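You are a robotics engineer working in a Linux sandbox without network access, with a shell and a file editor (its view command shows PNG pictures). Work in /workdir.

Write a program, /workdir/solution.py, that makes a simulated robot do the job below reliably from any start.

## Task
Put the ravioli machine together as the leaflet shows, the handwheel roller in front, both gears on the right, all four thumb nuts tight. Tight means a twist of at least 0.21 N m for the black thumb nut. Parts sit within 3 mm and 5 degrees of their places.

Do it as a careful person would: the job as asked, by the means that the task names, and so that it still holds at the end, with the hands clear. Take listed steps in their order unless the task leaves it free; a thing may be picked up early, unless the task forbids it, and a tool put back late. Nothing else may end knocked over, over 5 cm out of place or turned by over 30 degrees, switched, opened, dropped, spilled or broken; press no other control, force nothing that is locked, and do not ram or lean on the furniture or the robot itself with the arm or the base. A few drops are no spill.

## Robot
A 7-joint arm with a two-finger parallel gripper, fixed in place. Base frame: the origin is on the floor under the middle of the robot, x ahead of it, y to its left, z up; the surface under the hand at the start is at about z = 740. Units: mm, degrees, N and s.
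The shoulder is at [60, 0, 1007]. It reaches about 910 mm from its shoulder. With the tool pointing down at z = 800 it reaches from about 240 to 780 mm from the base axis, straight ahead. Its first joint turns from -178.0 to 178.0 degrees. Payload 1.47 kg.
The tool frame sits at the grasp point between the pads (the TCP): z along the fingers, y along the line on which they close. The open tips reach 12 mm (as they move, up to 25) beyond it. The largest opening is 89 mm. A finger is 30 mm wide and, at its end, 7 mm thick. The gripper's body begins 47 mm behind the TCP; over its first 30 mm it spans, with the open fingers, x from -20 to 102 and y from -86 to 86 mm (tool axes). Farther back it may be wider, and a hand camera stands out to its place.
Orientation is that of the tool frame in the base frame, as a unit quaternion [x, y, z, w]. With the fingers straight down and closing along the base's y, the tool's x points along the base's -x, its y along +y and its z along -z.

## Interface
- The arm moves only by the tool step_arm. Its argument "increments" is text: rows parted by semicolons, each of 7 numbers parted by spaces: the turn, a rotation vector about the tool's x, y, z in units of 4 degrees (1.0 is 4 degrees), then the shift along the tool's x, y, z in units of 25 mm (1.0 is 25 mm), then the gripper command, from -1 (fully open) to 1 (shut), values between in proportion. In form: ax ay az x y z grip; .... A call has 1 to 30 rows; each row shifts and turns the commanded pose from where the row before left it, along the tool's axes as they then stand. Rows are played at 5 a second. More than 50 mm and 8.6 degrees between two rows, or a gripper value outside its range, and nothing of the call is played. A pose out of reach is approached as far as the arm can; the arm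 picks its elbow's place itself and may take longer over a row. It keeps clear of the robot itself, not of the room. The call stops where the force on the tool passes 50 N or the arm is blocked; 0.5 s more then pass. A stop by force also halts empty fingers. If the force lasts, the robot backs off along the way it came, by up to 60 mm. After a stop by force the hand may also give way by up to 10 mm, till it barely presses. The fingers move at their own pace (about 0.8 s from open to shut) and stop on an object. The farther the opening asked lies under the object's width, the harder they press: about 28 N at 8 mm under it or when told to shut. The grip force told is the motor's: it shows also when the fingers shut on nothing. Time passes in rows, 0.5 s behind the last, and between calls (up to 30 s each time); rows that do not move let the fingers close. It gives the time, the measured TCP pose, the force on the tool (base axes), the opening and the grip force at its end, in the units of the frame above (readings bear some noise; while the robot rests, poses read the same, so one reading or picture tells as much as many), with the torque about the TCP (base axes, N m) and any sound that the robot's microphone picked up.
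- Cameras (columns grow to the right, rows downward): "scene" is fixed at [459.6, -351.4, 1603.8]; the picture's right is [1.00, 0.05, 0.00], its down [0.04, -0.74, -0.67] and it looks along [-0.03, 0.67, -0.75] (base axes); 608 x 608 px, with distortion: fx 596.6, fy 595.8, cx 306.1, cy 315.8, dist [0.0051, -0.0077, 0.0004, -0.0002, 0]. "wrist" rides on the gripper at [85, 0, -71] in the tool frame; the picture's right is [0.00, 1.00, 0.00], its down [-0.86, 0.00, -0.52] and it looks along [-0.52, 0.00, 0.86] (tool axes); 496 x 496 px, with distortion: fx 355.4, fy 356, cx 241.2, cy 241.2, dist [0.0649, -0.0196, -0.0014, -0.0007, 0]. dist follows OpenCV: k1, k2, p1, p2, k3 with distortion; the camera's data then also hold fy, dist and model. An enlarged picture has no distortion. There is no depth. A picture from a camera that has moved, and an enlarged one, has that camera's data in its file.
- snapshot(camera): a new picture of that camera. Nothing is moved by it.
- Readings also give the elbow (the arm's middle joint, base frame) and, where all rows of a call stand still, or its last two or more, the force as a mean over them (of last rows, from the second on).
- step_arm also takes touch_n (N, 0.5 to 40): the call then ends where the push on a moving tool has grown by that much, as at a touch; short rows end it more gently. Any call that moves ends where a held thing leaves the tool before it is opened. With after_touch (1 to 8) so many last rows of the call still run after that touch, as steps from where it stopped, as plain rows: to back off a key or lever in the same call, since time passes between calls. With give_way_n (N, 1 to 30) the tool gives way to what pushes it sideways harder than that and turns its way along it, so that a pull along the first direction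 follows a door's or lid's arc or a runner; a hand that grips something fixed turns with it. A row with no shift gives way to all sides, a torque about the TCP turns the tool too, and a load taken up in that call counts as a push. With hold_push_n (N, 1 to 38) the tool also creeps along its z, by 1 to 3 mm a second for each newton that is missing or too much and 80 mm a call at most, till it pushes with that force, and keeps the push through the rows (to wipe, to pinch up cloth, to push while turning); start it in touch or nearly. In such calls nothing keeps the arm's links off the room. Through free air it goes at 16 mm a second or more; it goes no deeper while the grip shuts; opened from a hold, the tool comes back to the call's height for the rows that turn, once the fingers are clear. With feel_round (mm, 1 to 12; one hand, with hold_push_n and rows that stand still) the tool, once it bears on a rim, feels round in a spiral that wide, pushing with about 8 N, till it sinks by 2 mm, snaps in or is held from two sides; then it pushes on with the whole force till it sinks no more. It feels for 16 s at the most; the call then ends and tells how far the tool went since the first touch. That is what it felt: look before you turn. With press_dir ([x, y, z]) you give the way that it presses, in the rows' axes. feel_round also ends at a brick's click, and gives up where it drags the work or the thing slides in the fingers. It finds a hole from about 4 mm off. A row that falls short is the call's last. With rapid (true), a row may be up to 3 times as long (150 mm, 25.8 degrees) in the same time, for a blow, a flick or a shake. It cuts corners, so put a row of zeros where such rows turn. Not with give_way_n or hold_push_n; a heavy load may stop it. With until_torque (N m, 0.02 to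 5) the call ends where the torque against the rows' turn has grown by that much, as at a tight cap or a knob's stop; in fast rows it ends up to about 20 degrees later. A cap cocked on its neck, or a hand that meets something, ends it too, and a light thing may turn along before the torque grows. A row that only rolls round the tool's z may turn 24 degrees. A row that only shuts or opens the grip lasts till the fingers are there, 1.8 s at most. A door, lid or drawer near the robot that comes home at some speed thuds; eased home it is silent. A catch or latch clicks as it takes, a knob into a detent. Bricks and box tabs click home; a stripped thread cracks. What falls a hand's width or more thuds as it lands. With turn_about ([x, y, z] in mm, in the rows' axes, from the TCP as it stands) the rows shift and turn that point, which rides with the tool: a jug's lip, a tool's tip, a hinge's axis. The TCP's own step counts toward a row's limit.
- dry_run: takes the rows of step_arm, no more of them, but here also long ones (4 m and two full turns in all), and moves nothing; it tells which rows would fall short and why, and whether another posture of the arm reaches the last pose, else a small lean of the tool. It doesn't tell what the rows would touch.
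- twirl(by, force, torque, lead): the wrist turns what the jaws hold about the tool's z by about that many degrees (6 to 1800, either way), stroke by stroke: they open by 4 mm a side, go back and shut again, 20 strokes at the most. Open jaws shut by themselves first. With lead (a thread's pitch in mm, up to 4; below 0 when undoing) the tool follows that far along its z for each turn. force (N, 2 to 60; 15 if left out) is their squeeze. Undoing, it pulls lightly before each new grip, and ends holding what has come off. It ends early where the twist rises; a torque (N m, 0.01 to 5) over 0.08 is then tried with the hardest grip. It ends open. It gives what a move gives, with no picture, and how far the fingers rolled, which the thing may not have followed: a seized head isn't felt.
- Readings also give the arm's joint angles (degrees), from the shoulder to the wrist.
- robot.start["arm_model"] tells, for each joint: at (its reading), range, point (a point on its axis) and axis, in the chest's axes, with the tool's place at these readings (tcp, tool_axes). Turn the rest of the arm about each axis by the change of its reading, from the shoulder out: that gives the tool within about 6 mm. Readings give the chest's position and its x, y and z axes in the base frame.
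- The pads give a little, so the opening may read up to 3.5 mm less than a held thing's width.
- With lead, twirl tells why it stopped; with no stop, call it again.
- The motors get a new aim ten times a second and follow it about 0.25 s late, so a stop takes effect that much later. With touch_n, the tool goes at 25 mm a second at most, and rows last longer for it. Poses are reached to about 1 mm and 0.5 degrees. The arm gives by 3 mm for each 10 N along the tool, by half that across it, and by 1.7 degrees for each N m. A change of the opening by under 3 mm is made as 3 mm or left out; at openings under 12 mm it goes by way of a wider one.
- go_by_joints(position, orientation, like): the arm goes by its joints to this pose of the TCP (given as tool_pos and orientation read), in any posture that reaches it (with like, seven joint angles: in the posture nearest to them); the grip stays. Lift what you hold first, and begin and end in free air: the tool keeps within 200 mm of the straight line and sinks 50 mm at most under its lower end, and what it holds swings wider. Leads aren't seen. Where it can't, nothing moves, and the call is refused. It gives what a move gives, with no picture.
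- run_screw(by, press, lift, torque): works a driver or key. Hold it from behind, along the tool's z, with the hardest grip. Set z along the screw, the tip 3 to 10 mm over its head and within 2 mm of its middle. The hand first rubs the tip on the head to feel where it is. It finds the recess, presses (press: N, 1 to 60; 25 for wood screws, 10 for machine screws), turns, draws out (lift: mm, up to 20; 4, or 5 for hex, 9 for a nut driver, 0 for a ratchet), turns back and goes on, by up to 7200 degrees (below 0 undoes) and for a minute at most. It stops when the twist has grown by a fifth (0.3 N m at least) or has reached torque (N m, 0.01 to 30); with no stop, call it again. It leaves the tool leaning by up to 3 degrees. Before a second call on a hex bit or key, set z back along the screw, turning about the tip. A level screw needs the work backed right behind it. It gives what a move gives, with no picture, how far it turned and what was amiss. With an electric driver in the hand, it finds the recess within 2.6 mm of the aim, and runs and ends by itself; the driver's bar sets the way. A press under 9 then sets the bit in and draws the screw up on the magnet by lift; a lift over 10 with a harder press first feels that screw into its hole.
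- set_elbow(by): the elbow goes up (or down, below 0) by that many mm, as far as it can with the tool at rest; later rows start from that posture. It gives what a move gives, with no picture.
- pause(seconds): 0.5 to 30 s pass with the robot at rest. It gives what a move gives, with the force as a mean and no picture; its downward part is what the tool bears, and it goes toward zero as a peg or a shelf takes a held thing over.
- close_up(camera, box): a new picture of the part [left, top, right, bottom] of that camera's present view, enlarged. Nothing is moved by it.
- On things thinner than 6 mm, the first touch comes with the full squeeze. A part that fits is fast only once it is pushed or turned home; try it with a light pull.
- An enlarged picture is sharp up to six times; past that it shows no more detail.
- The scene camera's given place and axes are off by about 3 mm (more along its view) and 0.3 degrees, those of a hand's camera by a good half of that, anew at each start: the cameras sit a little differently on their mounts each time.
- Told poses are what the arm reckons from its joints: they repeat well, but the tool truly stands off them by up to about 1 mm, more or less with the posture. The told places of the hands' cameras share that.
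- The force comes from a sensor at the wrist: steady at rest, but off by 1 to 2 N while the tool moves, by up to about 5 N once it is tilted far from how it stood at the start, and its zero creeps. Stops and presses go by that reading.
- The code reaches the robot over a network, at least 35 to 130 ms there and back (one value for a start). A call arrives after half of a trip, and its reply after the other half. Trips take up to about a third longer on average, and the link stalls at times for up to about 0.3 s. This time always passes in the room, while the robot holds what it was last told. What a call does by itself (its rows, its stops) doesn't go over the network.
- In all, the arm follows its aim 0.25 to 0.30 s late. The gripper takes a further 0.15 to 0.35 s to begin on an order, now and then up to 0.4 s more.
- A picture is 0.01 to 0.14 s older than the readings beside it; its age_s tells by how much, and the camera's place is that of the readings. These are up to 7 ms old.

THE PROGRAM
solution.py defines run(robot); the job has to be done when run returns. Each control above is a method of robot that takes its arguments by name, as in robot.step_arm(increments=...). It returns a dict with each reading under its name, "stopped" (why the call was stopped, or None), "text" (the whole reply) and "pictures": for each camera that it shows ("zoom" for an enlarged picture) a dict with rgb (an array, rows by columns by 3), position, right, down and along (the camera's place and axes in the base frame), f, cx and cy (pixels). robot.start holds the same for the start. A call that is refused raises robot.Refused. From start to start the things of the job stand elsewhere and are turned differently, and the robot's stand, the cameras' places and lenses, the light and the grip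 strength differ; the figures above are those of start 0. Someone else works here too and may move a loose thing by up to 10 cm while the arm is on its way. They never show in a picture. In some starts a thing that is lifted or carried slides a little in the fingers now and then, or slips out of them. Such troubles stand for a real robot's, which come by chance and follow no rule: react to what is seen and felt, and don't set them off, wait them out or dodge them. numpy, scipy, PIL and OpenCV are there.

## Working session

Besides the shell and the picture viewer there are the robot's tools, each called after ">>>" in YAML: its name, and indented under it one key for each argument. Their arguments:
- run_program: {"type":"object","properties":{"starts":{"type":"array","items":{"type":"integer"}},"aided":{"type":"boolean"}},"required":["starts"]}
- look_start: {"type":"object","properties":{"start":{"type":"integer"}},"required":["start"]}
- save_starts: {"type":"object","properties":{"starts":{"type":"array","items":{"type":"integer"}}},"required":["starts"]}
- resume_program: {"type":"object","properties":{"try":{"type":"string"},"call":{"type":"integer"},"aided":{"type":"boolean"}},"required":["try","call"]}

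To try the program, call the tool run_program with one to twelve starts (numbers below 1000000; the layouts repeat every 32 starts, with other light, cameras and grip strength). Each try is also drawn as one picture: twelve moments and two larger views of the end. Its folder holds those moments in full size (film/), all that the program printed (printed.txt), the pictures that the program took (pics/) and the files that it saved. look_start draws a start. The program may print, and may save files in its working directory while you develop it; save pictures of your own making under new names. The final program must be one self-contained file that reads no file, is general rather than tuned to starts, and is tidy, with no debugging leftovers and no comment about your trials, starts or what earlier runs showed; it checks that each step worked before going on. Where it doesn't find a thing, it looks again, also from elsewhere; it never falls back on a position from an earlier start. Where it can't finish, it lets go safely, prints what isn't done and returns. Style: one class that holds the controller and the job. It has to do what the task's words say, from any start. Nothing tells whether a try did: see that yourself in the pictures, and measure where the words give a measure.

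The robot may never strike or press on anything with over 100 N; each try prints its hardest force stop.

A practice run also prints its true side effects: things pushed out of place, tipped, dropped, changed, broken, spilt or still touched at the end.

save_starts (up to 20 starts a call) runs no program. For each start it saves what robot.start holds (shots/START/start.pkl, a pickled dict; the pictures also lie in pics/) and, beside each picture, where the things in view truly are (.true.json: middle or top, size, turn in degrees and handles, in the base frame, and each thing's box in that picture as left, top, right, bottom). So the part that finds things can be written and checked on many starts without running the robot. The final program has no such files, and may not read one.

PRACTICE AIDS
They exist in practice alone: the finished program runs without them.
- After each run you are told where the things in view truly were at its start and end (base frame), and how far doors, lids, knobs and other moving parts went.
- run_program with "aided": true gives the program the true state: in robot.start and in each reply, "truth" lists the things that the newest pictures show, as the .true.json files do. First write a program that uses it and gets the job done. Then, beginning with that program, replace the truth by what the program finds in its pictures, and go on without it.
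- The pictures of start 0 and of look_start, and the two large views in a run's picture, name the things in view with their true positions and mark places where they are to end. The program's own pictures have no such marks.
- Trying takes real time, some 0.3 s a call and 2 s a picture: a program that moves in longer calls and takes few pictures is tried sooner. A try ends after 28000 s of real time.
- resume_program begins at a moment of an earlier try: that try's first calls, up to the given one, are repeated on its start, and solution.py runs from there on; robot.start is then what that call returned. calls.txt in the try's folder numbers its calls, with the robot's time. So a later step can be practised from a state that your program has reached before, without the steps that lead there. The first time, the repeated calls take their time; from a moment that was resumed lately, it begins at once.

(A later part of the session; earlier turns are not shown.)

>>> run_program:
  starts: [0,1,6,10]
  aided: true

```text
start 0: the program ran to its end; ended at 142 s after 63 calls; force stops 0; side effects: rav lower3 on the floor; picture: runs/017_start0/film.png
truly, at the start (base frame, mm): white lower bearing middle [93.0, 587.0, 751.0], turned -107.0 degrees; blue upper bearing middle [166.0, 387.0, 751.0], turned -83.0 degrees; blue upper bearing middle [6.0, 636.0, 751.0], turned -54.0 degrees; white lower bearing middle [14.0, 748.0, 751.0], turned 5.0 degrees; blue upper bearing middle [213.0, 555.0, 751.0], turned 25.0 degrees; white lower bearing middle [61.0, 515.0, 751.0], turned 107.0 degrees; handwheel roller middle [201.0, 660.0, 776.0], turned -44.0 degrees; plain roller middle [267.0, 708.0, 776.0], turned -44.0 degrees; catch pan middle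 [602.0, 72.0, 750.0], turned -54.0 degrees; yellow finger guard middle [665.0, 202.0, 771.0], turned -52.0 degrees; clamp bar middle [429.0, 281.0, 754.0], turned 58.0 degrees; yellow finger guard middle [696.0, 227.0, 771.0], turned -52.0 degrees; clamp bar middle [531.0, 181.0, 754.0], turned -54.0 degrees; filling hopper middle [626.0, 422.0, 772.0], turned 133.0 degrees; black thumb nut middle [190.0, 500.0, 749.0], turned -165.0 degrees; black thumb nut middle [243.0, 391.0, 749.0], turned -70.0 degrees
truly, at the end (base frame, mm): white lower bearing middle [93.0, 587.0, 751.0], turned -107.0 degrees; blue upper bearing middle [166.0, 387.0, 751.0], turned -83.0 degrees; white lower bearing middle [305.0, 518.0, 751.0], turned 175.0 degrees; blue upper bearing middle [6.0, 636.0, 751.0], turned -54.0 degrees; white lower bearing middle [14.0, 748.0, 751.0], turned 5.0 degrees; blue upper bearing middle [213.0, 555.0, 751.0], turned 25.0 degrees; white lower bearing middle [361.0, 315.0, 12.0], turned 113.0 degrees; blue upper bearing middle [319.0, 765.0, 751.0], turned -55.0 degrees; handwheel roller middle [201.0, 660.0, 776.0], turned -44.0 degrees; plain roller middle [267.0, 708.0, 776.0], turned -44.0 degrees; catch pan middle [423.0, 425.0, 758.0], turned 135.0 degrees; yellow finger guard middle [665.0, 202.0, 771.0], turned -52.0 degrees; clamp bar middle [429.0, 281.0, 754.0], turned 58.0 degrees; yellow finger guard middle [696.0, 227.0, 771.0], turned -52.0 degrees; clamp bar middle [531.0, 181.0, 754.0], turned -54.0 degrees; filling hopper middle [626.0, 422.0, 772.0], turned 133.0 degrees

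start 1: the program ran to its end; ended at 1631 s after 969 calls; force stops 0; side effects: none; picture: runs/017_start1/film.png
truly, at the start (base frame, mm): white lower bearing middle [486.0, 477.0, 751.0], turned 143.0 degrees; blue upper bearing middle [734.0, 256.0, 751.0], turned -87.0 degrees; white lower bearing middle [372.0, 297.0, 751.0], turned -150.0 degrees; blue upper bearing middle [685.0, 148.0, 751.0], turned -27.0 degrees; white lower bearing middle [533.0, 200.0, 751.0], turned 180.0 degrees; blue upper bearing middle [376.0, 469.0, 751.0], turned 99.0 degrees; white lower bearing middle [383.0, 377.0, 751.0], turned 151.0 degrees; blue upper bearing middle [455.0, 385.0, 751.0], turned 96.0 degrees; handwheel roller middle [555.0, 357.0, 776.0], turned -90.0 degrees; plain roller middle [635.0, 342.0, 776.0], turned -90.0 degrees; catch pan middle [434.0, -371.0, 750.0], turned -164.0 degrees; yellow finger guard middle [552.0, -199.0, 771.0], turned -87.0 degrees; clamp bar middle [443.0, -119.0, 754.0], turned -78.0 degrees; yellow finger guard middle [592.0, -197.0, 771.0], turned -87.0 degrees; clamp bar middle [413.0, -211.0, 754.0], turned -84.0 degrees; filling hopper middle [744.0, -263.0, 772.0], turned 75.0 degrees
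truly, at the end (base frame, mm): white lower bearing middle [524.0, 135.0, 827.0], turned 90.0 degrees; blue upper bearing middle [524.0, -35.0, 849.0], turned -90.0 degrees; white lower bearing middle [577.0, -35.0, 827.0], turned 90.0 degrees; blue upper bearing middle [577.0, -35.0, 849.0], turned -90.0 degrees; white lower bearing middle [524.0, -35.0, 827.0], turned 90.0 degrees; blue upper bearing middle [524.0, 135.0, 849.0], turned 90.0 degrees; white lower bearing middle [577.0, 135.0, 827.0], turned 90.0 degrees; blue upper bearing middle [577.0, 135.0, 849.0], turned 90.0 degrees; handwheel roller middle [524.0, 58.0, 838.0], turned -90.0 degrees; plain roller middle [577.0, 43.0, 838.0], turned -90.0 degrees; catch pan middle [551.0, 50.0, 758.0], turned -90.0 degrees; yellow finger guard middle [610.0, 51.0, 833.0], turned 90.0 degrees; clamp bar middle [550.0, 136.0, 874.0], turned -90.0 degrees; yellow finger guard middle [490.0, 51.0, 833.0], turned -90.0 degrees; clamp bar middle [550.0, -35.0, 874.0], turned -90.0 degrees; filling hopper middle [744.0, -263.0, 772.0], turned 75.0 degrees

start 6: the program ran to its end; ended at 752 s after 405 calls; force stops 0; side effects: rav nut0 is still touched; picture: runs/017_start6/film.png
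truly, at the start (base frame, mm): white lower bearing middle [363.0, 374.0, 751.0], turned 22.0 degrees; blue upper bearing middle [367.0, 314.0, 751.0], turned -70.0 degrees; white lower bearing middle [375.0, 159.0, 751.0], turned -72.0 degrees; blue upper bearing middle [549.0, 553.0, 751.0], turned -67.0 degrees; white lower bearing middle [392.0, 516.0, 751.0], turned -4.0 degrees; blue upper bearing middle [422.0, 333.0, 751.0], turned -33.0 degrees; white lower bearing middle [420.0, -51.0, 751.0], turned -53.0 degrees; blue upper bearing middle [407.0, 101.0, 751.0], turned 137.0 degrees; handwheel roller middle [552.0, 303.0, 776.0], turned -87.0 degrees; plain roller middle [632.0, 293.0, 776.0], turned -87.0 degrees; catch pan middle [514.0, -460.0, 750.0], turned -55.0 degrees; yellow finger guard middle [614.0, -253.0, 771.0], turned -104.0 degrees; clamp bar middle [432.0, -284.0, 754.0], turned -58.0 degrees; yellow finger guard middle [653.0, -263.0, 771.0], turned -104.0 degrees; clamp bar middle [396.0, -138.0, 754.0], turned -122.0 degrees; filling hopper middle [664.0, -44.0, 772.0], turned 84.0 degrees
truly, at the end (base frame, mm): white lower bearing middle [577.0, -35.0, 827.0], turned -90.0 degrees; blue upper bearing middle [524.0, 135.0, 849.0], turned -90.0 degrees; white lower bearing middle [523.0, 135.0, 827.0], turned -90.0 degrees; blue upper bearing middle [523.0, -35.0, 849.0], turned -91.0 degrees; white lower bearing middle [576.0, 135.0, 827.0], turned -90.0 degrees; blue upper bearing middle [576.0, 135.0, 849.0], turned -90.0 degrees; white lower bearing middle [523.0, -35.0, 827.0], turned -90.0 degrees; blue upper bearing middle [576.0, -35.0, 849.0], turned 90.0 degrees; handwheel roller middle [523.0, 58.0, 838.0], turned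 -90.0 degrees; plain roller middle [576.0, 43.0, 838.0], turned -90.0 degrees; catch pan middle [550.0, 50.0, 758.0], turned 90.0 degrees; yellow finger guard middle [610.0, 51.0, 833.0], turned 90.0 degrees; clamp bar middle [550.0, -35.0, 874.0], turned -90.0 degrees; yellow finger guard middle [490.0, 51.0, 833.0], turned 90.0 degrees; clamp bar middle [551.0, 135.0, 874.0], turned -90.0 degrees; filling hopper middle [664.0, -44.0, 772.0], turned 84.0 degrees

start 10: the program ran to its end; ended at 308 s after 160 calls; force stops 0; side effects: rav lower3 is still touched; picture: runs/017_start10/film.png
truly, at the start (base frame, mm): white lower bearing middle [193.0, 587.0, 751.0], turned 151.0 degrees; blue upper bearing middle [292.0, 500.0, 751.0], turned 114.0 degrees; white lower bearing middle [112.0, 699.0, 751.0], turned -15.0 degrees; blue upper bearing middle [331.0, 456.0, 751.0], turned 168.0 degrees; white lower bearing middle [117.0, 590.0, 751.0], turned -96.0 degrees; blue upper bearing middle [453.0, 682.0, 751.0], turned -95.0 degrees; white lower bearing middle [492.0, 609.0, 751.0], turned -153.0 degrees; blue upper bearing middle [51.0, 608.0, 751.0], turned -18.0 degrees; handwheel roller middle [277.0, 645.0, 776.0], turned -48.0 degrees; plain roller middle [345.0, 689.0, 776.0], turned -48.0 degrees; catch pan middle [711.0, 59.0, 750.0], turned 41.0 degrees; yellow finger guard middle [746.0, 256.0, 771.0], turned -73.0 degrees; clamp bar middle [510.0, 253.0, 754.0], turned 50.0 degrees; yellow finger guard middle [784.0, 268.0, 771.0], turned -73.0 degrees; clamp bar middle [607.0, 175.0, 754.0], turned -45.0 degrees; filling hopper middle [655.0, 370.0, 772.0], turned 51.0 degrees
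truly, at the end (base frame, mm): blue upper bearing middle [292.0, 500.0, 751.0], turned 114.0 degrees; white lower bearing middle [573.0, 383.0, 827.0], turned -45.0 degrees; blue upper bearing middle [331.0, 456.0, 751.0], turned 168.0 degrees; white lower bearing middle [416.0, 465.0, 827.0], turned 135.0 degrees; blue upper bearing middle [453.0, 682.0, 751.0], turned -95.0 degrees; white lower bearing middle [536.0, 347.0, 884.0], turned -43.0 degrees; blue upper bearing middle [51.0, 608.0, 751.0], turned -18.0 degrees; handwheel roller middle [277.0, 645.0, 776.0], turned -48.0 degrees; catch pan middle [495.0, 425.0, 758.0], turned 135.0 degrees; yellow finger guard middle [746.0, 256.0, 771.0], turned -73.0 degrees; clamp bar middle [510.0, 253.0, 754.0], turned 50.0 degrees; yellow finger guard middle [784.0, 268.0, 771.0], turned -73.0 degrees; clamp bar middle [607.0, 175.0, 754.0], turned -45.0 degrees; filling hopper middle [655.0, 370.0, 772.0], turned 51.0 degrees; black thumb nut middle [256.0, 366.0, 749.0], turned -47.0 degrees; black thumb nut middle [345.0, 395.0, 749.0], turned -59.0 degrees
```

```bash
cd /workdir; cat > my/lg <<'E'
#!/bin/bash
# lg RUN START [from [to]] : log lines (calls from..to) ; without from: summary
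f=/workdir/runs/$1_start$2/log.txt
if [ -z "$3" ]; then grep -vE "^   #|^frame error|^gather" $f | cut -c1-170
else awk -v a=$3 -v b=${4:-99999} '/^   #/{n=substr($1,2)+0} n>=a&&n<=b' $f | cut -c1-210; fi
E
chmod +x my/lg; my/lg 017 0 12 | head -75
```

```text
   #12 16s go_by [-429.4  -35.1  324.0] F[ 0.3 -0.1  0.1] w89.0 
   #14 19s go_by [-210.6  -34.7  324.5] F[0.1 0.0 0.2] w89.0 
   #16 21s go_by [  11.2 -144.9  323.8] F[ 0.2 -0.2 -0.1] w89.0 
   #18 23s go_by [212.4 -35.2 324.4] F[0.0 0.0 0.1] w89.0 
   #20 24s go_by [416.0 -27.4 324.4] F[ 0.4 -0.4  0.4] w89.0 
gather 5 views 33s: lea[ 93 205   0] han[-317    8   36] pla[-319   88   36] cra[-317   48    0] gua[328  14   6] gua[333  54   6] rac[330  35   0] pan[ 374 -121    0] hop[144 142   0] bar[105 -97   0] bar[249 
== pan -> [-0.0 -0.0  8.0]  from [ 374.1 -121.2   -0.0] w3 c0.0 tilt0 | seat drop 0.0 tilt0 (0s cpu)
   #22 57s step_ [415.2 -26.9 324.6] F[ 0.2 -0.1  0.1] w19.5 
   #23 59s go_by [387.1 -48.4 121.2] F[0.2 0.0 0.3] w19.5 
line_up moved [-0.4 -0.1  0.0] [0.0 0.0 0.9] credit 0.52 TRUE-ours [ 1.0 -0.5  0.0] tilt 0
   #25 61s step_ [385.9 -49.5 121.1] F[0.0 0.0 0.2] w19.5 
   #26 65s step_t [385.9 -48.9  31.3] F[0.0 0.0 0.3] w19.5 
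   #27 67s step_ [385.9 -48.8  31.2] F[0.0 0.1 0.2] w2.9 
   #28 69s step_t [385.9 -48.4  76.0] F[-0.2  0.1 -1.5] w2.9 
   #29 73s go_by [ -0.4 -95.5 254.5] F[-0.1  0.2 -1.5] w3.2 
   #30 78s step_t [  0.5 -96.1 158.8] F[-0.2 -0.2 -1.4] w3.2 
in hand moved [-0.0 -0.5  7.5] [ 1.0 -2.0  0.0] credit 0.51 TRUE-ours [-1.4  1.0  3.5] tilt 2
frame error [0.4 0.6 0.1] [-0.0  0.0  0.0]
   #32 79s step_ [  1.7 -94.3 167.4] F[-0.2  0.0 -1.4] w3.2 
   #33 86s step_t [  1.5 -95.8  79.8] F[-0.2  0.0 -1.5] w3.2 
   #34 89s step_t [  1.4 -96.7  51.0] F[-0.2 -0.1 -1.5] w3.2 
   #35 90s step_ [  1.0 -96.2  51.1] F[-0.2  0.0  0.0] w12.8 
   #36 92s step_ [  4.7 -97.5 141.8] F[ 0.1 -0.1  0.1] w12.8 
   #37 94s step_ [  4.6 -97.6 141.7] F[-0.1  0.2 -0.1] w0.0 
   #38 96s go_by [-0.5 22.1 90.9] F[-0.2  0.5 -0.1] w0.0 
   #39 98s step_t [ 0.2 21.6 66.2] F[0.1 0.0 0.0] w0.0 
   #40 101s step_t [ 0.5 22.1 41.1] F[-0.2  0.1  0.2] w0.0 
   #41 104s step_t [ 0.9 56.7 40.8] F[-0.3  0.0  0.1] w0.0 
   #42 105s step_ [ 0.4 48.9 40.4] F[-0.1  0.1  0.2] w0.0 
   #43 107s step_ [  0.5  49.2 191.5] F[-0.4  0.2 -0.1] w0.0 
frame error [-0.2  0.1  0.2] [0.0 0.0 0.1]
SEEN pan off [-1.3  0.1  1.1] [0.1 0.1 0.1] credit 0.61 TRUE-ours [-1.0  0.4  0.0] tilt 0
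== white bearing -> [-85.0  26.5  76.0]  from [-320.2 -194.6   -0.0] w25 c0.0 tilt0 | seat drop 0.0 tilt0 (2s cpu)
   #45 111s step_ [  0.5  49.2 191.2] F[-0.2  0.1 -0.1] w34.9 
   #46 113s go_by [-320.3 -194.7  148.1] F[-0.4  0.0 -0.1] w34.9 
   #47 115s step_t [-320.3 -195.0  123.1] F[-0.3  0.0  0.2] w34.9 
line_up moved [ 0.1 -1.1  0.0] [ 0.0 -0.0 -0.6] credit 0.68 TRUE-ours [-0.4  0.8  0.0] tilt 0
   #49 116s step_ [-320.0 -193.1  123.5] F[-0.2  0.1  0.0] w34.9 
   #50 121s step_t [-319.0 -193.8   32.5] F[-0.1  0.0  0.2] w34.9 
   #51 122s step_ [-319.0 -193.8   32.6] F[-0.2  0.0  0.5] w25.0 
   #52 125s step_t [-319.9 -193.9   77.6] F[-0.2  0.2  0.1] w0.0 ['stopped in row 3: the held thing left the tool; the commanded pose is now the measured one']
Setback: the white bearing slipped out of the fingers.
   #53 126s step_ [-320.0 -193.9   77.7] F[0.0 0.2 0.1] w88.3 ['heard: thud']
   #54 128s go_by [-342.6 -195.3  236.0] F[ 0.0 -0.1  0.3] w88.3 
   #56 132s go_by [-289.4 -221.8  233.2] F[-0.2  0.1 -0.2] w88.3 
gather 2 views 3s:  lacking ['white bearing']
   #58 140s go_by [-274.1 -123.1  273.8] F[-0.1  0.0 -0.2] w88.3 
   #60 refused go_by_joints
   #61 142s go_by [-349.8 -221.0  223.9] F[-0.4 -0.2  0.0] w88.3 
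   #62 refused go_by_joints
   #63 refused go_by_joints
Traceback (most recent call last):
  File "/workdir/my/core.py", line 1576, in assemble
    if self.install(kind, self.frame @ seat):
       ~~~~~~~~~~~~^^^^^^^^^^^^^^^^^^^^^^^^^
  File "/workdir/my/core.py", line 1547, in install
    self.take(part, taking)
    ~~~~~~~~~^^^^^^^^^^^^^^
  File "/workdir/my/core.py", line 1450, in take
    if not self.move(raised(self.tool, 45), touch=20):
           ~~~~~~~~~^^^^^^^^^^^^^^^^^^^^^^^^^^^^^^^^^
  File "/workdir/my/core.py", line 1233, in move
    return self.play(rows + [np.zeros(6)], touch)
           ~~~~~~~~~^^^^^^^^^^^^^^^^^^^^^^^^^^^^^
  File "/workdir/my/core.py", line 1219, in play
    stopped = self.call('step_arm', increments=text, **({'touch_n': touch} if touch else {}))
  File "/workdir/my/devrun.py", line 20, in call
    try: return super().call(control,**a)
                ~~~~~~~~~~~~^^^^^^^^^^^^^
  File "/workdir/my/core.py", line 1210, in call
    raise Setback(f'the {part.kind} slipped out of the fingers')
core.Setback: the white bearing slipped out of the fingers

During handling of the above exception, another exception occurred:
```

```bash
cd /workdir; ls; wc -l src/*; cat src/p8_job.py
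```

```text
my
pics
runs
shots
solution.py
src
start0
    2 src/build.sh
  167 src/p1_geometry.py
  221 src/p2_shapes.py
  321 src/p3_vision.py
   91 src/p4_arm.py
  127 src/p5_kit.py
  163 src/p6_plan.py
   72 src/p7_find.py
  424 src/p8_job.py
 1588 total


# ---------------------------------------------------------------------------
# The job

WIDE = 88
TIGHT = 0.32
THREAD = 1.25
# Where to look for the parts, round by round, in the frame's axes.
SURVEY = [[(-440, 0), (-220, 0), (0, -110), (220, 0), (440, 0)],
          [(-330, 130), (0, 150), (330, 130), (330, -150), (-330, -150)],
          [(-550, -80), (-150, 100), (-100, -180), (150, 60), (550, -80)]]
DITHERS = [(0, 0), (0, 0), (0, 1.5), (0, -1.5), (1.5, 0), (-1.5, 0)]


class Setback(Exception):
    """A step went wrong; the robot has to look again."""


class Assembler:
    """Keeps track of the things on the table and puts the machine together."""

    def __init__(self, robot):
        self.robot, self.state = robot, robot.start
        self.tool, self.arm = tool_pose(robot.start), make_arm(robot.start)
        self.camera = inverse(self.tool) @ camera_pose(robot.start['pictures']['wrist'])
        self.mount = np.eye(4)
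        self.opening = WIDE
        self.frame, self.region, self.things = None, None, []
        self.unseen = raised_floor(280)
        self.held, self.in_hand, self.way_back = None, None, None
        self.spot = self.tool[:3, 3]

    # -- Moving -------------------------------------------------------------

    def call(self, control, **arguments):
        """Work one of the robot's controls; why it stopped, if it did."""
        reply = getattr(self.robot, control)(**arguments)
        self.state = {**self.state, **reply}
        self.tool = tool_pose(self.state)
        stopped = reply.get('stopped') or ''
        if self.held:
            self.held.pose = self.tool @ self.in_hand
            self.spot = self.held.pose[:3, 3]
            if 'left the tool' in stopped or self.state['opening'] < 0.4 * self.opening:
                part, self.held = self.held, None
                self.forget(part)
                raise Setback(f'the {part.kind} slipped out of the fingers')
        return stopped

    def play(self, rows, touch=None):
        """Play rows with the jaws as they are told; False if a touch ended them."""
        grip = 1 if self.held else max(1 - self.opening / 44.4, -1)
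        for first in range(0, len(rows), 30):
            text = '; '.join(' '.join(f'{value:.4f}' for value in (*row, grip))
                             for row in rows[first:first + 30])
            stopped = self.call('step_arm', increments=text, **({'touch_n': touch} if touch else {}))
            if touch and 'as much as was asked' in stopped:
                return False
            if stopped:
                raise Setback(stopped)
        return True

    def move(self, goal, stride=25.0, touch=None):
        """Move in a straight line, stride mm a row."""
        step = inverse(self.tool) @ goal
        way, spin = step[:3, 3], rotation_vector(step)
        count = int(max(np.linalg.norm(way) / stride, np.linalg.norm(spin) / 5)) + 1
        rows = [np.r_[spin / 4, way @ turn(spin, index / count)[:3, :3] / 25] / count
                for index in range(count)]
        return self.play(rows + [np.zeros(6)], touch)

    def set_jaws(self, opening):
        if opening != self.opening or self.held:
            self.held, self.opening = None, opening
            self.play([np.zeros(6)])

    def obstacles(self, without=None):
        things = [thing for thing in self.things if thing is not self.held and thing is not without]
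        column = rod((*self.arm.shoulder[:2], 0), self.arm.shoulder + 70 * Z, 110)
        return np.vstack([solids_of(things), self.unseen, column])

    def hull(self):
        """Spheres on the hand and what it holds, few enough to check long ways."""
        centres, radii = hand_shape(self.opening).hull
        if self.held:
            more = SHAPES[self.held.kind].hull
            centres, radii = np.vstack([centres, apply(self.in_hand, more[0])]), np.r_[radii, more[1]]
        return centres[::3], radii[::3]

    def way_to(self, goal):
        """A way to the goal: out into free air, across by the joints, and in again."""
        solids, hull = np.vstack([self.obstacles(), FLOOR]), self.hull()
        starts, ends = (exits(self.arm, solids, hull, pose) for pose in (self.tool, goal))
        roll = self.state['joint angles'][6]
        for start, end in sorted(itertools.product(starts, ends),
                                 key=lambda pair: pair[0].length + pair[1].length):
            first = np.r_[start.joints[:6], roll + (start.joints[6] - roll + 180) % 360 - 180]
            line = np.linspace(first, end.joints, int(np.abs(end.joints - first).max() / 3) + 2)
            if (end.easy and gaps_at(solids, hull, forward(self.arm, line)[0]).min() > FREE_AIR - 5
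                    and clearances(solids, *arm_spheres(self.arm, line)).min() > 5):
                return start, end
        return None

    def travel(self, goal, way=None):
        distance, angle = apart(self.tool, goal)
        if distance > 15 or angle > 10:
            way = way or self.way_to(goal)
            if not way:
                raise Setback('there is no free way for the hand')
            start, end = way
            if start.length:
                self.move(start.pose)
            self.swing(end.pose, end.joints)
            if not end.length:
                return
        if not self.move(goal, touch=8):
            raise Setback('the hand met something on its way')

    def swing(self, pose, joints):
        """Go by the joints; in two halves, if the robot will not go all the way at once."""
        try:
            stopped = self.call('go_by_joints', position=pose[:3, 3].tolist(), like=joints.tolist(),
                                orientation=Rotation.from_matrix(pose[:3, :3]).as_quat().tolist())
        except self.robot.Refused as refusal:
            halfway = (joints + self.state['joint angles']) / 2
            if np.abs(joints - halfway).max() < 8:
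                raise Setback(str(refusal)) from refusal
            self.swing(forward(self.arm, halfway[None])[0][0], halfway)
            return self.swing(pose, joints)
        if stopped:
            raise Setback(stopped)

    # -- Looking ------------------------------------------------------------

    def look(self):
        self.call('snapshot', camera='wrist')
        picture = self.state['pictures']['wrist']
        fingers = hand_shape(max(round(self.state['opening']), 0)).solids[6:]
        return make_view(picture, camera_pose(picture) @ self.mount, moved(fingers, self.tool))

    def view_of(self, point, distance, unlike=(), slant=0):
        """A picture of the point from this far, if possible from another side than those views."""
        tilts, cameras = map(np.array, zip(*[
            (tilt, shift(*point) @ side @ turn(X, 180 + tilt) @ roll @ shift(z=-distance))
            for tilt in (0, 12, 24, 36, 48) for side in spins(Z, 8 if tilt else 1)
            for roll in spins(Z, 12)]))
        tools = cameras @ inverse(self.camera)
        joints = postures(self.arm, tools)
        cost = (strain(self.arm, joints) + np.abs(tilts - slant) / 12
                + np.nan_to_num(np.abs(joints - self.state['joint angles']).max(1)) / 150)
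        for view in unlike:
            steps = inverse(view.camera) @ cameras
            cost += 3 * np.exp(-(np.linalg.norm(rotation_vector(steps), axis=1) / 60) ** 2)
            cost += 3 * np.exp(-(np.linalg.norm(steps[:, :3, 3], axis=1) / 120) ** 2)
        self.set_jaws(WIDE)
        cost[gaps_at(np.vstack([self.obstacles(), FLOOR]), self.hull(), tools) < FREE_AIR] = np.inf
        for index in np.argsort(cost)[:min(12, np.isfinite(cost).sum())]:
            way = self.way_to(tools[index])
            if way:
                self.travel(tools[index], way)
                return [self.look()]
        return []

    def walls(self, without):
        return solids_of([thing for thing in self.things if thing is not without], 'walls')

    def forget(self, thing):
        self.things = [other for other in self.things if other is not thing]

    def lacking(self, kind):
        return KIT[kind].count - sum(thing.kind == kind for thing in self.things)

    def loose(self, kind):
        return [thing for thing in self.things if thing.kind == kind and not thing.placed]

    def find_frame(self):
        """Find the red frame, and with its help the error of the hand camera's mount."""
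        form, nothing, views = SHAPES['frame'], solids_of([]), []
        for _ in range(3):
            self.call('snapshot', camera='scene')
            for spot in red_spots(self.state['pictures']['scene']):
                for view in self.view_of(spot, 430, views):
                    views.append(view)
                    area = (shift(*spot[:2], TABLE), both(110), both(110))
                    (_, pose), = search(form, np.eye(4), [view], nothing, area, range(0, 180, 4), 1, 3)
                    sure, pose = best_fit('frame', [pose], [view], nothing, 2 * FLAT)
                    if sure > CREDIBLE:
                        return self.measure_frame(pose)
        raise Setback('the frame was not found')

    def measure_frame(self, pose):
        if (pose[:3, 3] - self.arm.shoulder) @ pose[:3, 1] < 0:
            pose = pose @ turn(Z, 180)
        self.unseen = np.vstack([raised_floor(150), moved(LEAFLET_ROOM, pose)])
        views = []
        for _ in range(4):
            views += self.view_of(apply(pose, 70 * Z), 310, views, slant=20)
        self.frame, self.mount = calibrate(pose, views)
        self.things = [Record(kind='frame', pose=self.frame, placed=True)]

    def gather(self, views, area, upset):
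        """Search the views for what is lacking; with upset, also for parts that fell over."""
        for kind, entry in KIT.items():
            if views and self.lacking(kind):
                within = (self.frame, both(220), (120, 330)) if kind == 'leaflet' else area
                rests = [entry.usual] + (entry.rests if upset else [])
                self.things += find(kind, self.lacking(kind), rests, views, self.things, within)
        return not any(self.lacking(kind) for kind, _ in STEPS)

    def survey(self, upset=False):
        """Look the table over until all parts are known."""
        views = []
        for spots in SURVEY:
            for x, y in spots:
                views += self.view_of(apply(self.frame, (x, y, 0)), 430)
            if self.gather(views, (self.frame, both(680), (-270, 280)), upset):
                break
        self.unseen = moved(LEAFLET_ROOM, self.frame)[:self.lacking('leaflet')]

    def review(self, spot):
        """Look again at what lies around this spot, and for what has gone from there."""
        spot = np.r_[spot[:2], TABLE + 10]
        views = []
        for reach, distance, slant in ((130, 330, 10), (200, 380, 25)):
            for _ in range(2):
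                views += self.view_of(spot, distance, views, slant)
            for thing in list(self.things):
                if not thing.placed and np.linalg.norm(thing.pose[:3, 3] - spot) < 130 and views:
                    sure, thing.pose = refit(thing, views, self.walls(thing))
                    if sure < CREDIBLE and thing.kind != 'leaflet':
                        self.forget(thing)
            if self.gather(views, (shift(*spot[:2], TABLE), both(reach), both(reach)), True):
                return

    # -- Taking and laying --------------------------------------------------

    def choose(self, kind, seat):
        """The part that is easiest to bring to the seat, how to take it and where to lay it."""
        best, landing = (np.inf,), seat @ KIT[kind].landing
        for staged in (False, True):
            for part in self.loose(kind):
                solids = self.obstacles(part)
                source = make_place(self.arm, kind, part.pose, rocks=KIT[kind].rocks)
                stages = stages_for(self.arm, solids, kind, self.region) if staged else []
                route = plan(self.arm, solids, source, stages,
                             make_place(self.arm, kind, landing, is_seat=True), best[0])
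                if route[0] < best[0]:
                    best = (*route, part)
            if best[0] < 2 * REGRIP:
                break
        if np.isinf(best[0]):
            raise Setback(f'no {kind} lies where the hand can take it')
        return best[1:]

    def line_up(self, part, hold):
        """Stand off the part and look closely; False if it needs another hold after all."""
        self.spot = part.pose[:3, 3]
        self.set_jaws(hold.opening)
        self.travel(hold.tool @ shift(z=-STANDOFF))
        sure, pose = refit(part, [self.look()], self.walls(part))
        if sure < CREDIBLE:
            raise Setback(f'the {part.kind} is not where it was')
        hold.tool = pose @ inverse(part.pose) @ hold.tool
        (distance, angle), part.pose = apart(part.pose, pose), pose
        place = Record(kind=part.kind, pose=pose, is_seat=False)
        return (distance < 8 and angle < 9 and np.isfinite(
            check_hold(self.arm, self.obstacles(part), place, hold.grip, hold.tool)[0]))

    def take(self, part, hold):
        standoff = hold.tool @ shift(z=-STANDOFF)
        self.move(standoff)
        if not self.move(hold.tool, touch=6):
            if apart(self.tool, hold.tool)[0] > 2.5:
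                self.move(standoff)
                raise Setback(f'the fingers met something at the {part.kind}')
            self.move(self.tool @ shift(z=-0.5))
        x, _, z = (inverse(self.tool) @ hold.tool)[:3, 3]
        self.set_jaws(0)
        width, expected = self.state['opening'], hold.grip.width
        if not 0.5 * expected < width < expected + 4 or hold.grip.firm and width < expected - 4:
            self.set_jaws(hold.opening)
            self.move(standoff)
            raise Setback(f'the fingers missed the {part.kind}')
        self.held, self.opening = part, round(width)
        self.in_hand = shift(x, 0, z) @ inverse(hold.grip.tool)
        self.way_back = Record(**{**vars(hold), 'tool': part.pose @ hold.grip.tool})
        if not self.move(raised(self.tool, 45), touch=20):
            raise Setback(f'the {part.kind} is caught')

    def sight_held(self, view):
        """See how the part sits in the fingers."""
        pose, pads = self.held.pose, self.tool @ shift(z=18)
        starts = [raised(pose, -sag) for sag in (0, 3, 7)]
        sure, pose = best_fit(self.held.kind, starts, [view], self.walls(self.held),
                              np.array([1.5, 1, 1.5, 1.5, 3, 1]), pads)
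        if sure > CREDIBLE / 2:
            self.held.pose, self.in_hand = pose, inverse(self.tool) @ pose

    def frame_error(self, view):
        """How far the frame, seen from here, lies off where the arm reckons it to be."""
        seen = fit(SHAPES['frame'], self.frame, [view], self.walls(self.things[0]),
                   np.array([1, 1, 0.5, 0, 0, 0.2]), reaches=(4, 3, 2, 2))
        return seen @ inverse(self.frame)

    def lower(self, goal):
        """Feel down to the goal, yielding to what pushes sideways; whether it got there."""
        unloaded = np.array(self.state['wrist_force'])
        for _ in range(3):
            if self.move(goal, 3, touch=6) or self.tool[2, 3] < goal[2, 3] + 3:
                return True
            push = (self.state['wrist_force'] - unloaded)[:2]
            if np.linalg.norm(push) < 2:
                break
            self.move(shift(*0.15 * push) @ self.tool)
            goal = shift(*(self.tool - goal)[:2, 3]) @ goal
        return False

    def lay(self, hold):
        """Carry the part to its place and set it down, still in the fingers."""
        part, solids = self.held, np.vstack([self.obstacles(), FLOOR])
        place = hold.tool @ inverse(hold.grip.tool)
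        hover = max(free_height(solids, SHAPES[part.kind].hull, place, 11), hold.drop + 15)
        self.travel(raised(hold.tool, hover))
        for x, y in DITHERS:
            view = self.look()
            self.sight_held(view)
            error = self.frame_error(view) if hold.is_seat else np.eye(4)
            goal = shift(*self.frame[:3, :2] @ (x, y)) @ error @ place @ inverse(self.in_hand)
            self.move(raised(goal, hover))
            above = self.tool
            if self.lower(raised(goal, hold.drop or -1)):
                return place
            self.move(raised(self.tool, above[2, 3] - self.tool[2, 3]), 10)
        raise Setback(f'the {part.kind} does not go in')

    def let_go(self, opening):
        self.set_jaws(opening)
        self.move(self.tool @ shift(z=-STANDOFF), 15)

    # -- The steps ----------------------------------------------------------

    def fingertip_at(self, tips, headings):
        """Bring the shut fingers straight down to a point, guarded; whether they got there."""
        self.set_jaws(0)
        tools = np.array([shift(*tips) @ turn(Z, heading) @ turn(X, 180) @ shift(z=-fingertip(0))
                          for heading in headings + rotation_vector(self.frame)[2]])
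        cost = strain(self.arm, postures(self.arm, tools))
        cost[hand_gaps(self.obstacles(), 0, raised(tools, 20)) < LEAST_GAP] = np.inf
        if np.isinf(cost.min()):
            raise Setback('the fingers cannot get there')
        self.travel(raised(tools[cost.argmin()], 25))
        return self.move(tools[cost.argmin()], 3, touch=8)

    def slide_pan_home(self):
        """The hand is too wide to set the pan all the way back; a finger draws it in."""
        self.fingertip_at(apply(self.frame, (0, 22, 17)), np.array([-90, 90]))
        self.move(shift(*35.5 * self.frame[:3, 1]) @ self.tool, 4, touch=8)
        self.move(shift(*-8 * self.frame[:3, 1]) @ self.tool)
        self.move(raised(self.tool, 150))

    def tighten(self):
        """Turn the nut in the fingers until it no longer yields to the twist."""
        self.held = None
        for _ in range(10):
            self.call('twirl', by=1800, force=15, torque=TIGHT, lead=THREAD)
            if 'rose to the torque' in self.state['text'] and self.state['fingers rolled'] < 30:
                return
        raise Setback('the nut does not get tight')

    def seen_at(self, part, seat, views):
        """The credit and the pose of a part that should be on its seat."""
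        error = self.frame_error(views[-1])
        sure, pose = best_fit(part.kind, [raised(error @ seat, high) for high in (0, 4, 9)], views,
                              self.walls(part), np.array([1, 1, 3, 1.5, 1.5, 1]))
        return sure, inverse(error) @ pose

    def install(self, kind, seat):
        """One go at bringing a part to this seat; whether it now sits there."""
        if not self.loose(kind):
            self.survey(upset=True)
        taking, laying, part = self.choose(kind, seat)
        if not self.line_up(part, taking):
            return False
        self.take(part, taking)
        part.pose = self.lay(laying)
        if not laying.is_seat:
            self.let_go(laying.opening)
            return False
        if kind == 'nut':
            self.tighten()
        self.let_go(laying.opening + 10 * (kind == 'nut'))
        if kind == 'pan':
            self.slide_pan_home()
        part.pose, part.placed = seat, True
        sure, pose = self.seen_at(part, seat, [self.look()])
        return True

    def recover(self):
        if self.held:
            part = self.held
            part.pose = self.lay(self.way_back)
            self.let_go(self.way_back.opening)
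        self.review(self.spot)

    def assemble(self):
        self.find_frame()
        self.survey()
        self.region = cv2.convexHull(np.float32([thing.pose[:2, 3] for thing in self.things]))[:, 0]
        for kind, seats in STEPS:
            for seat in seats:
                for _ in range(10):
                    try:
                        if self.install(kind, self.frame @ seat):
                            break
                    except Setback as setback:
                        print(f'Setback: {setback}.')
                        self.recover()
                else:
                    raise Setback(f'a {kind} could not be put in')


def run(robot):
    Assembler(robot).assemble()
```

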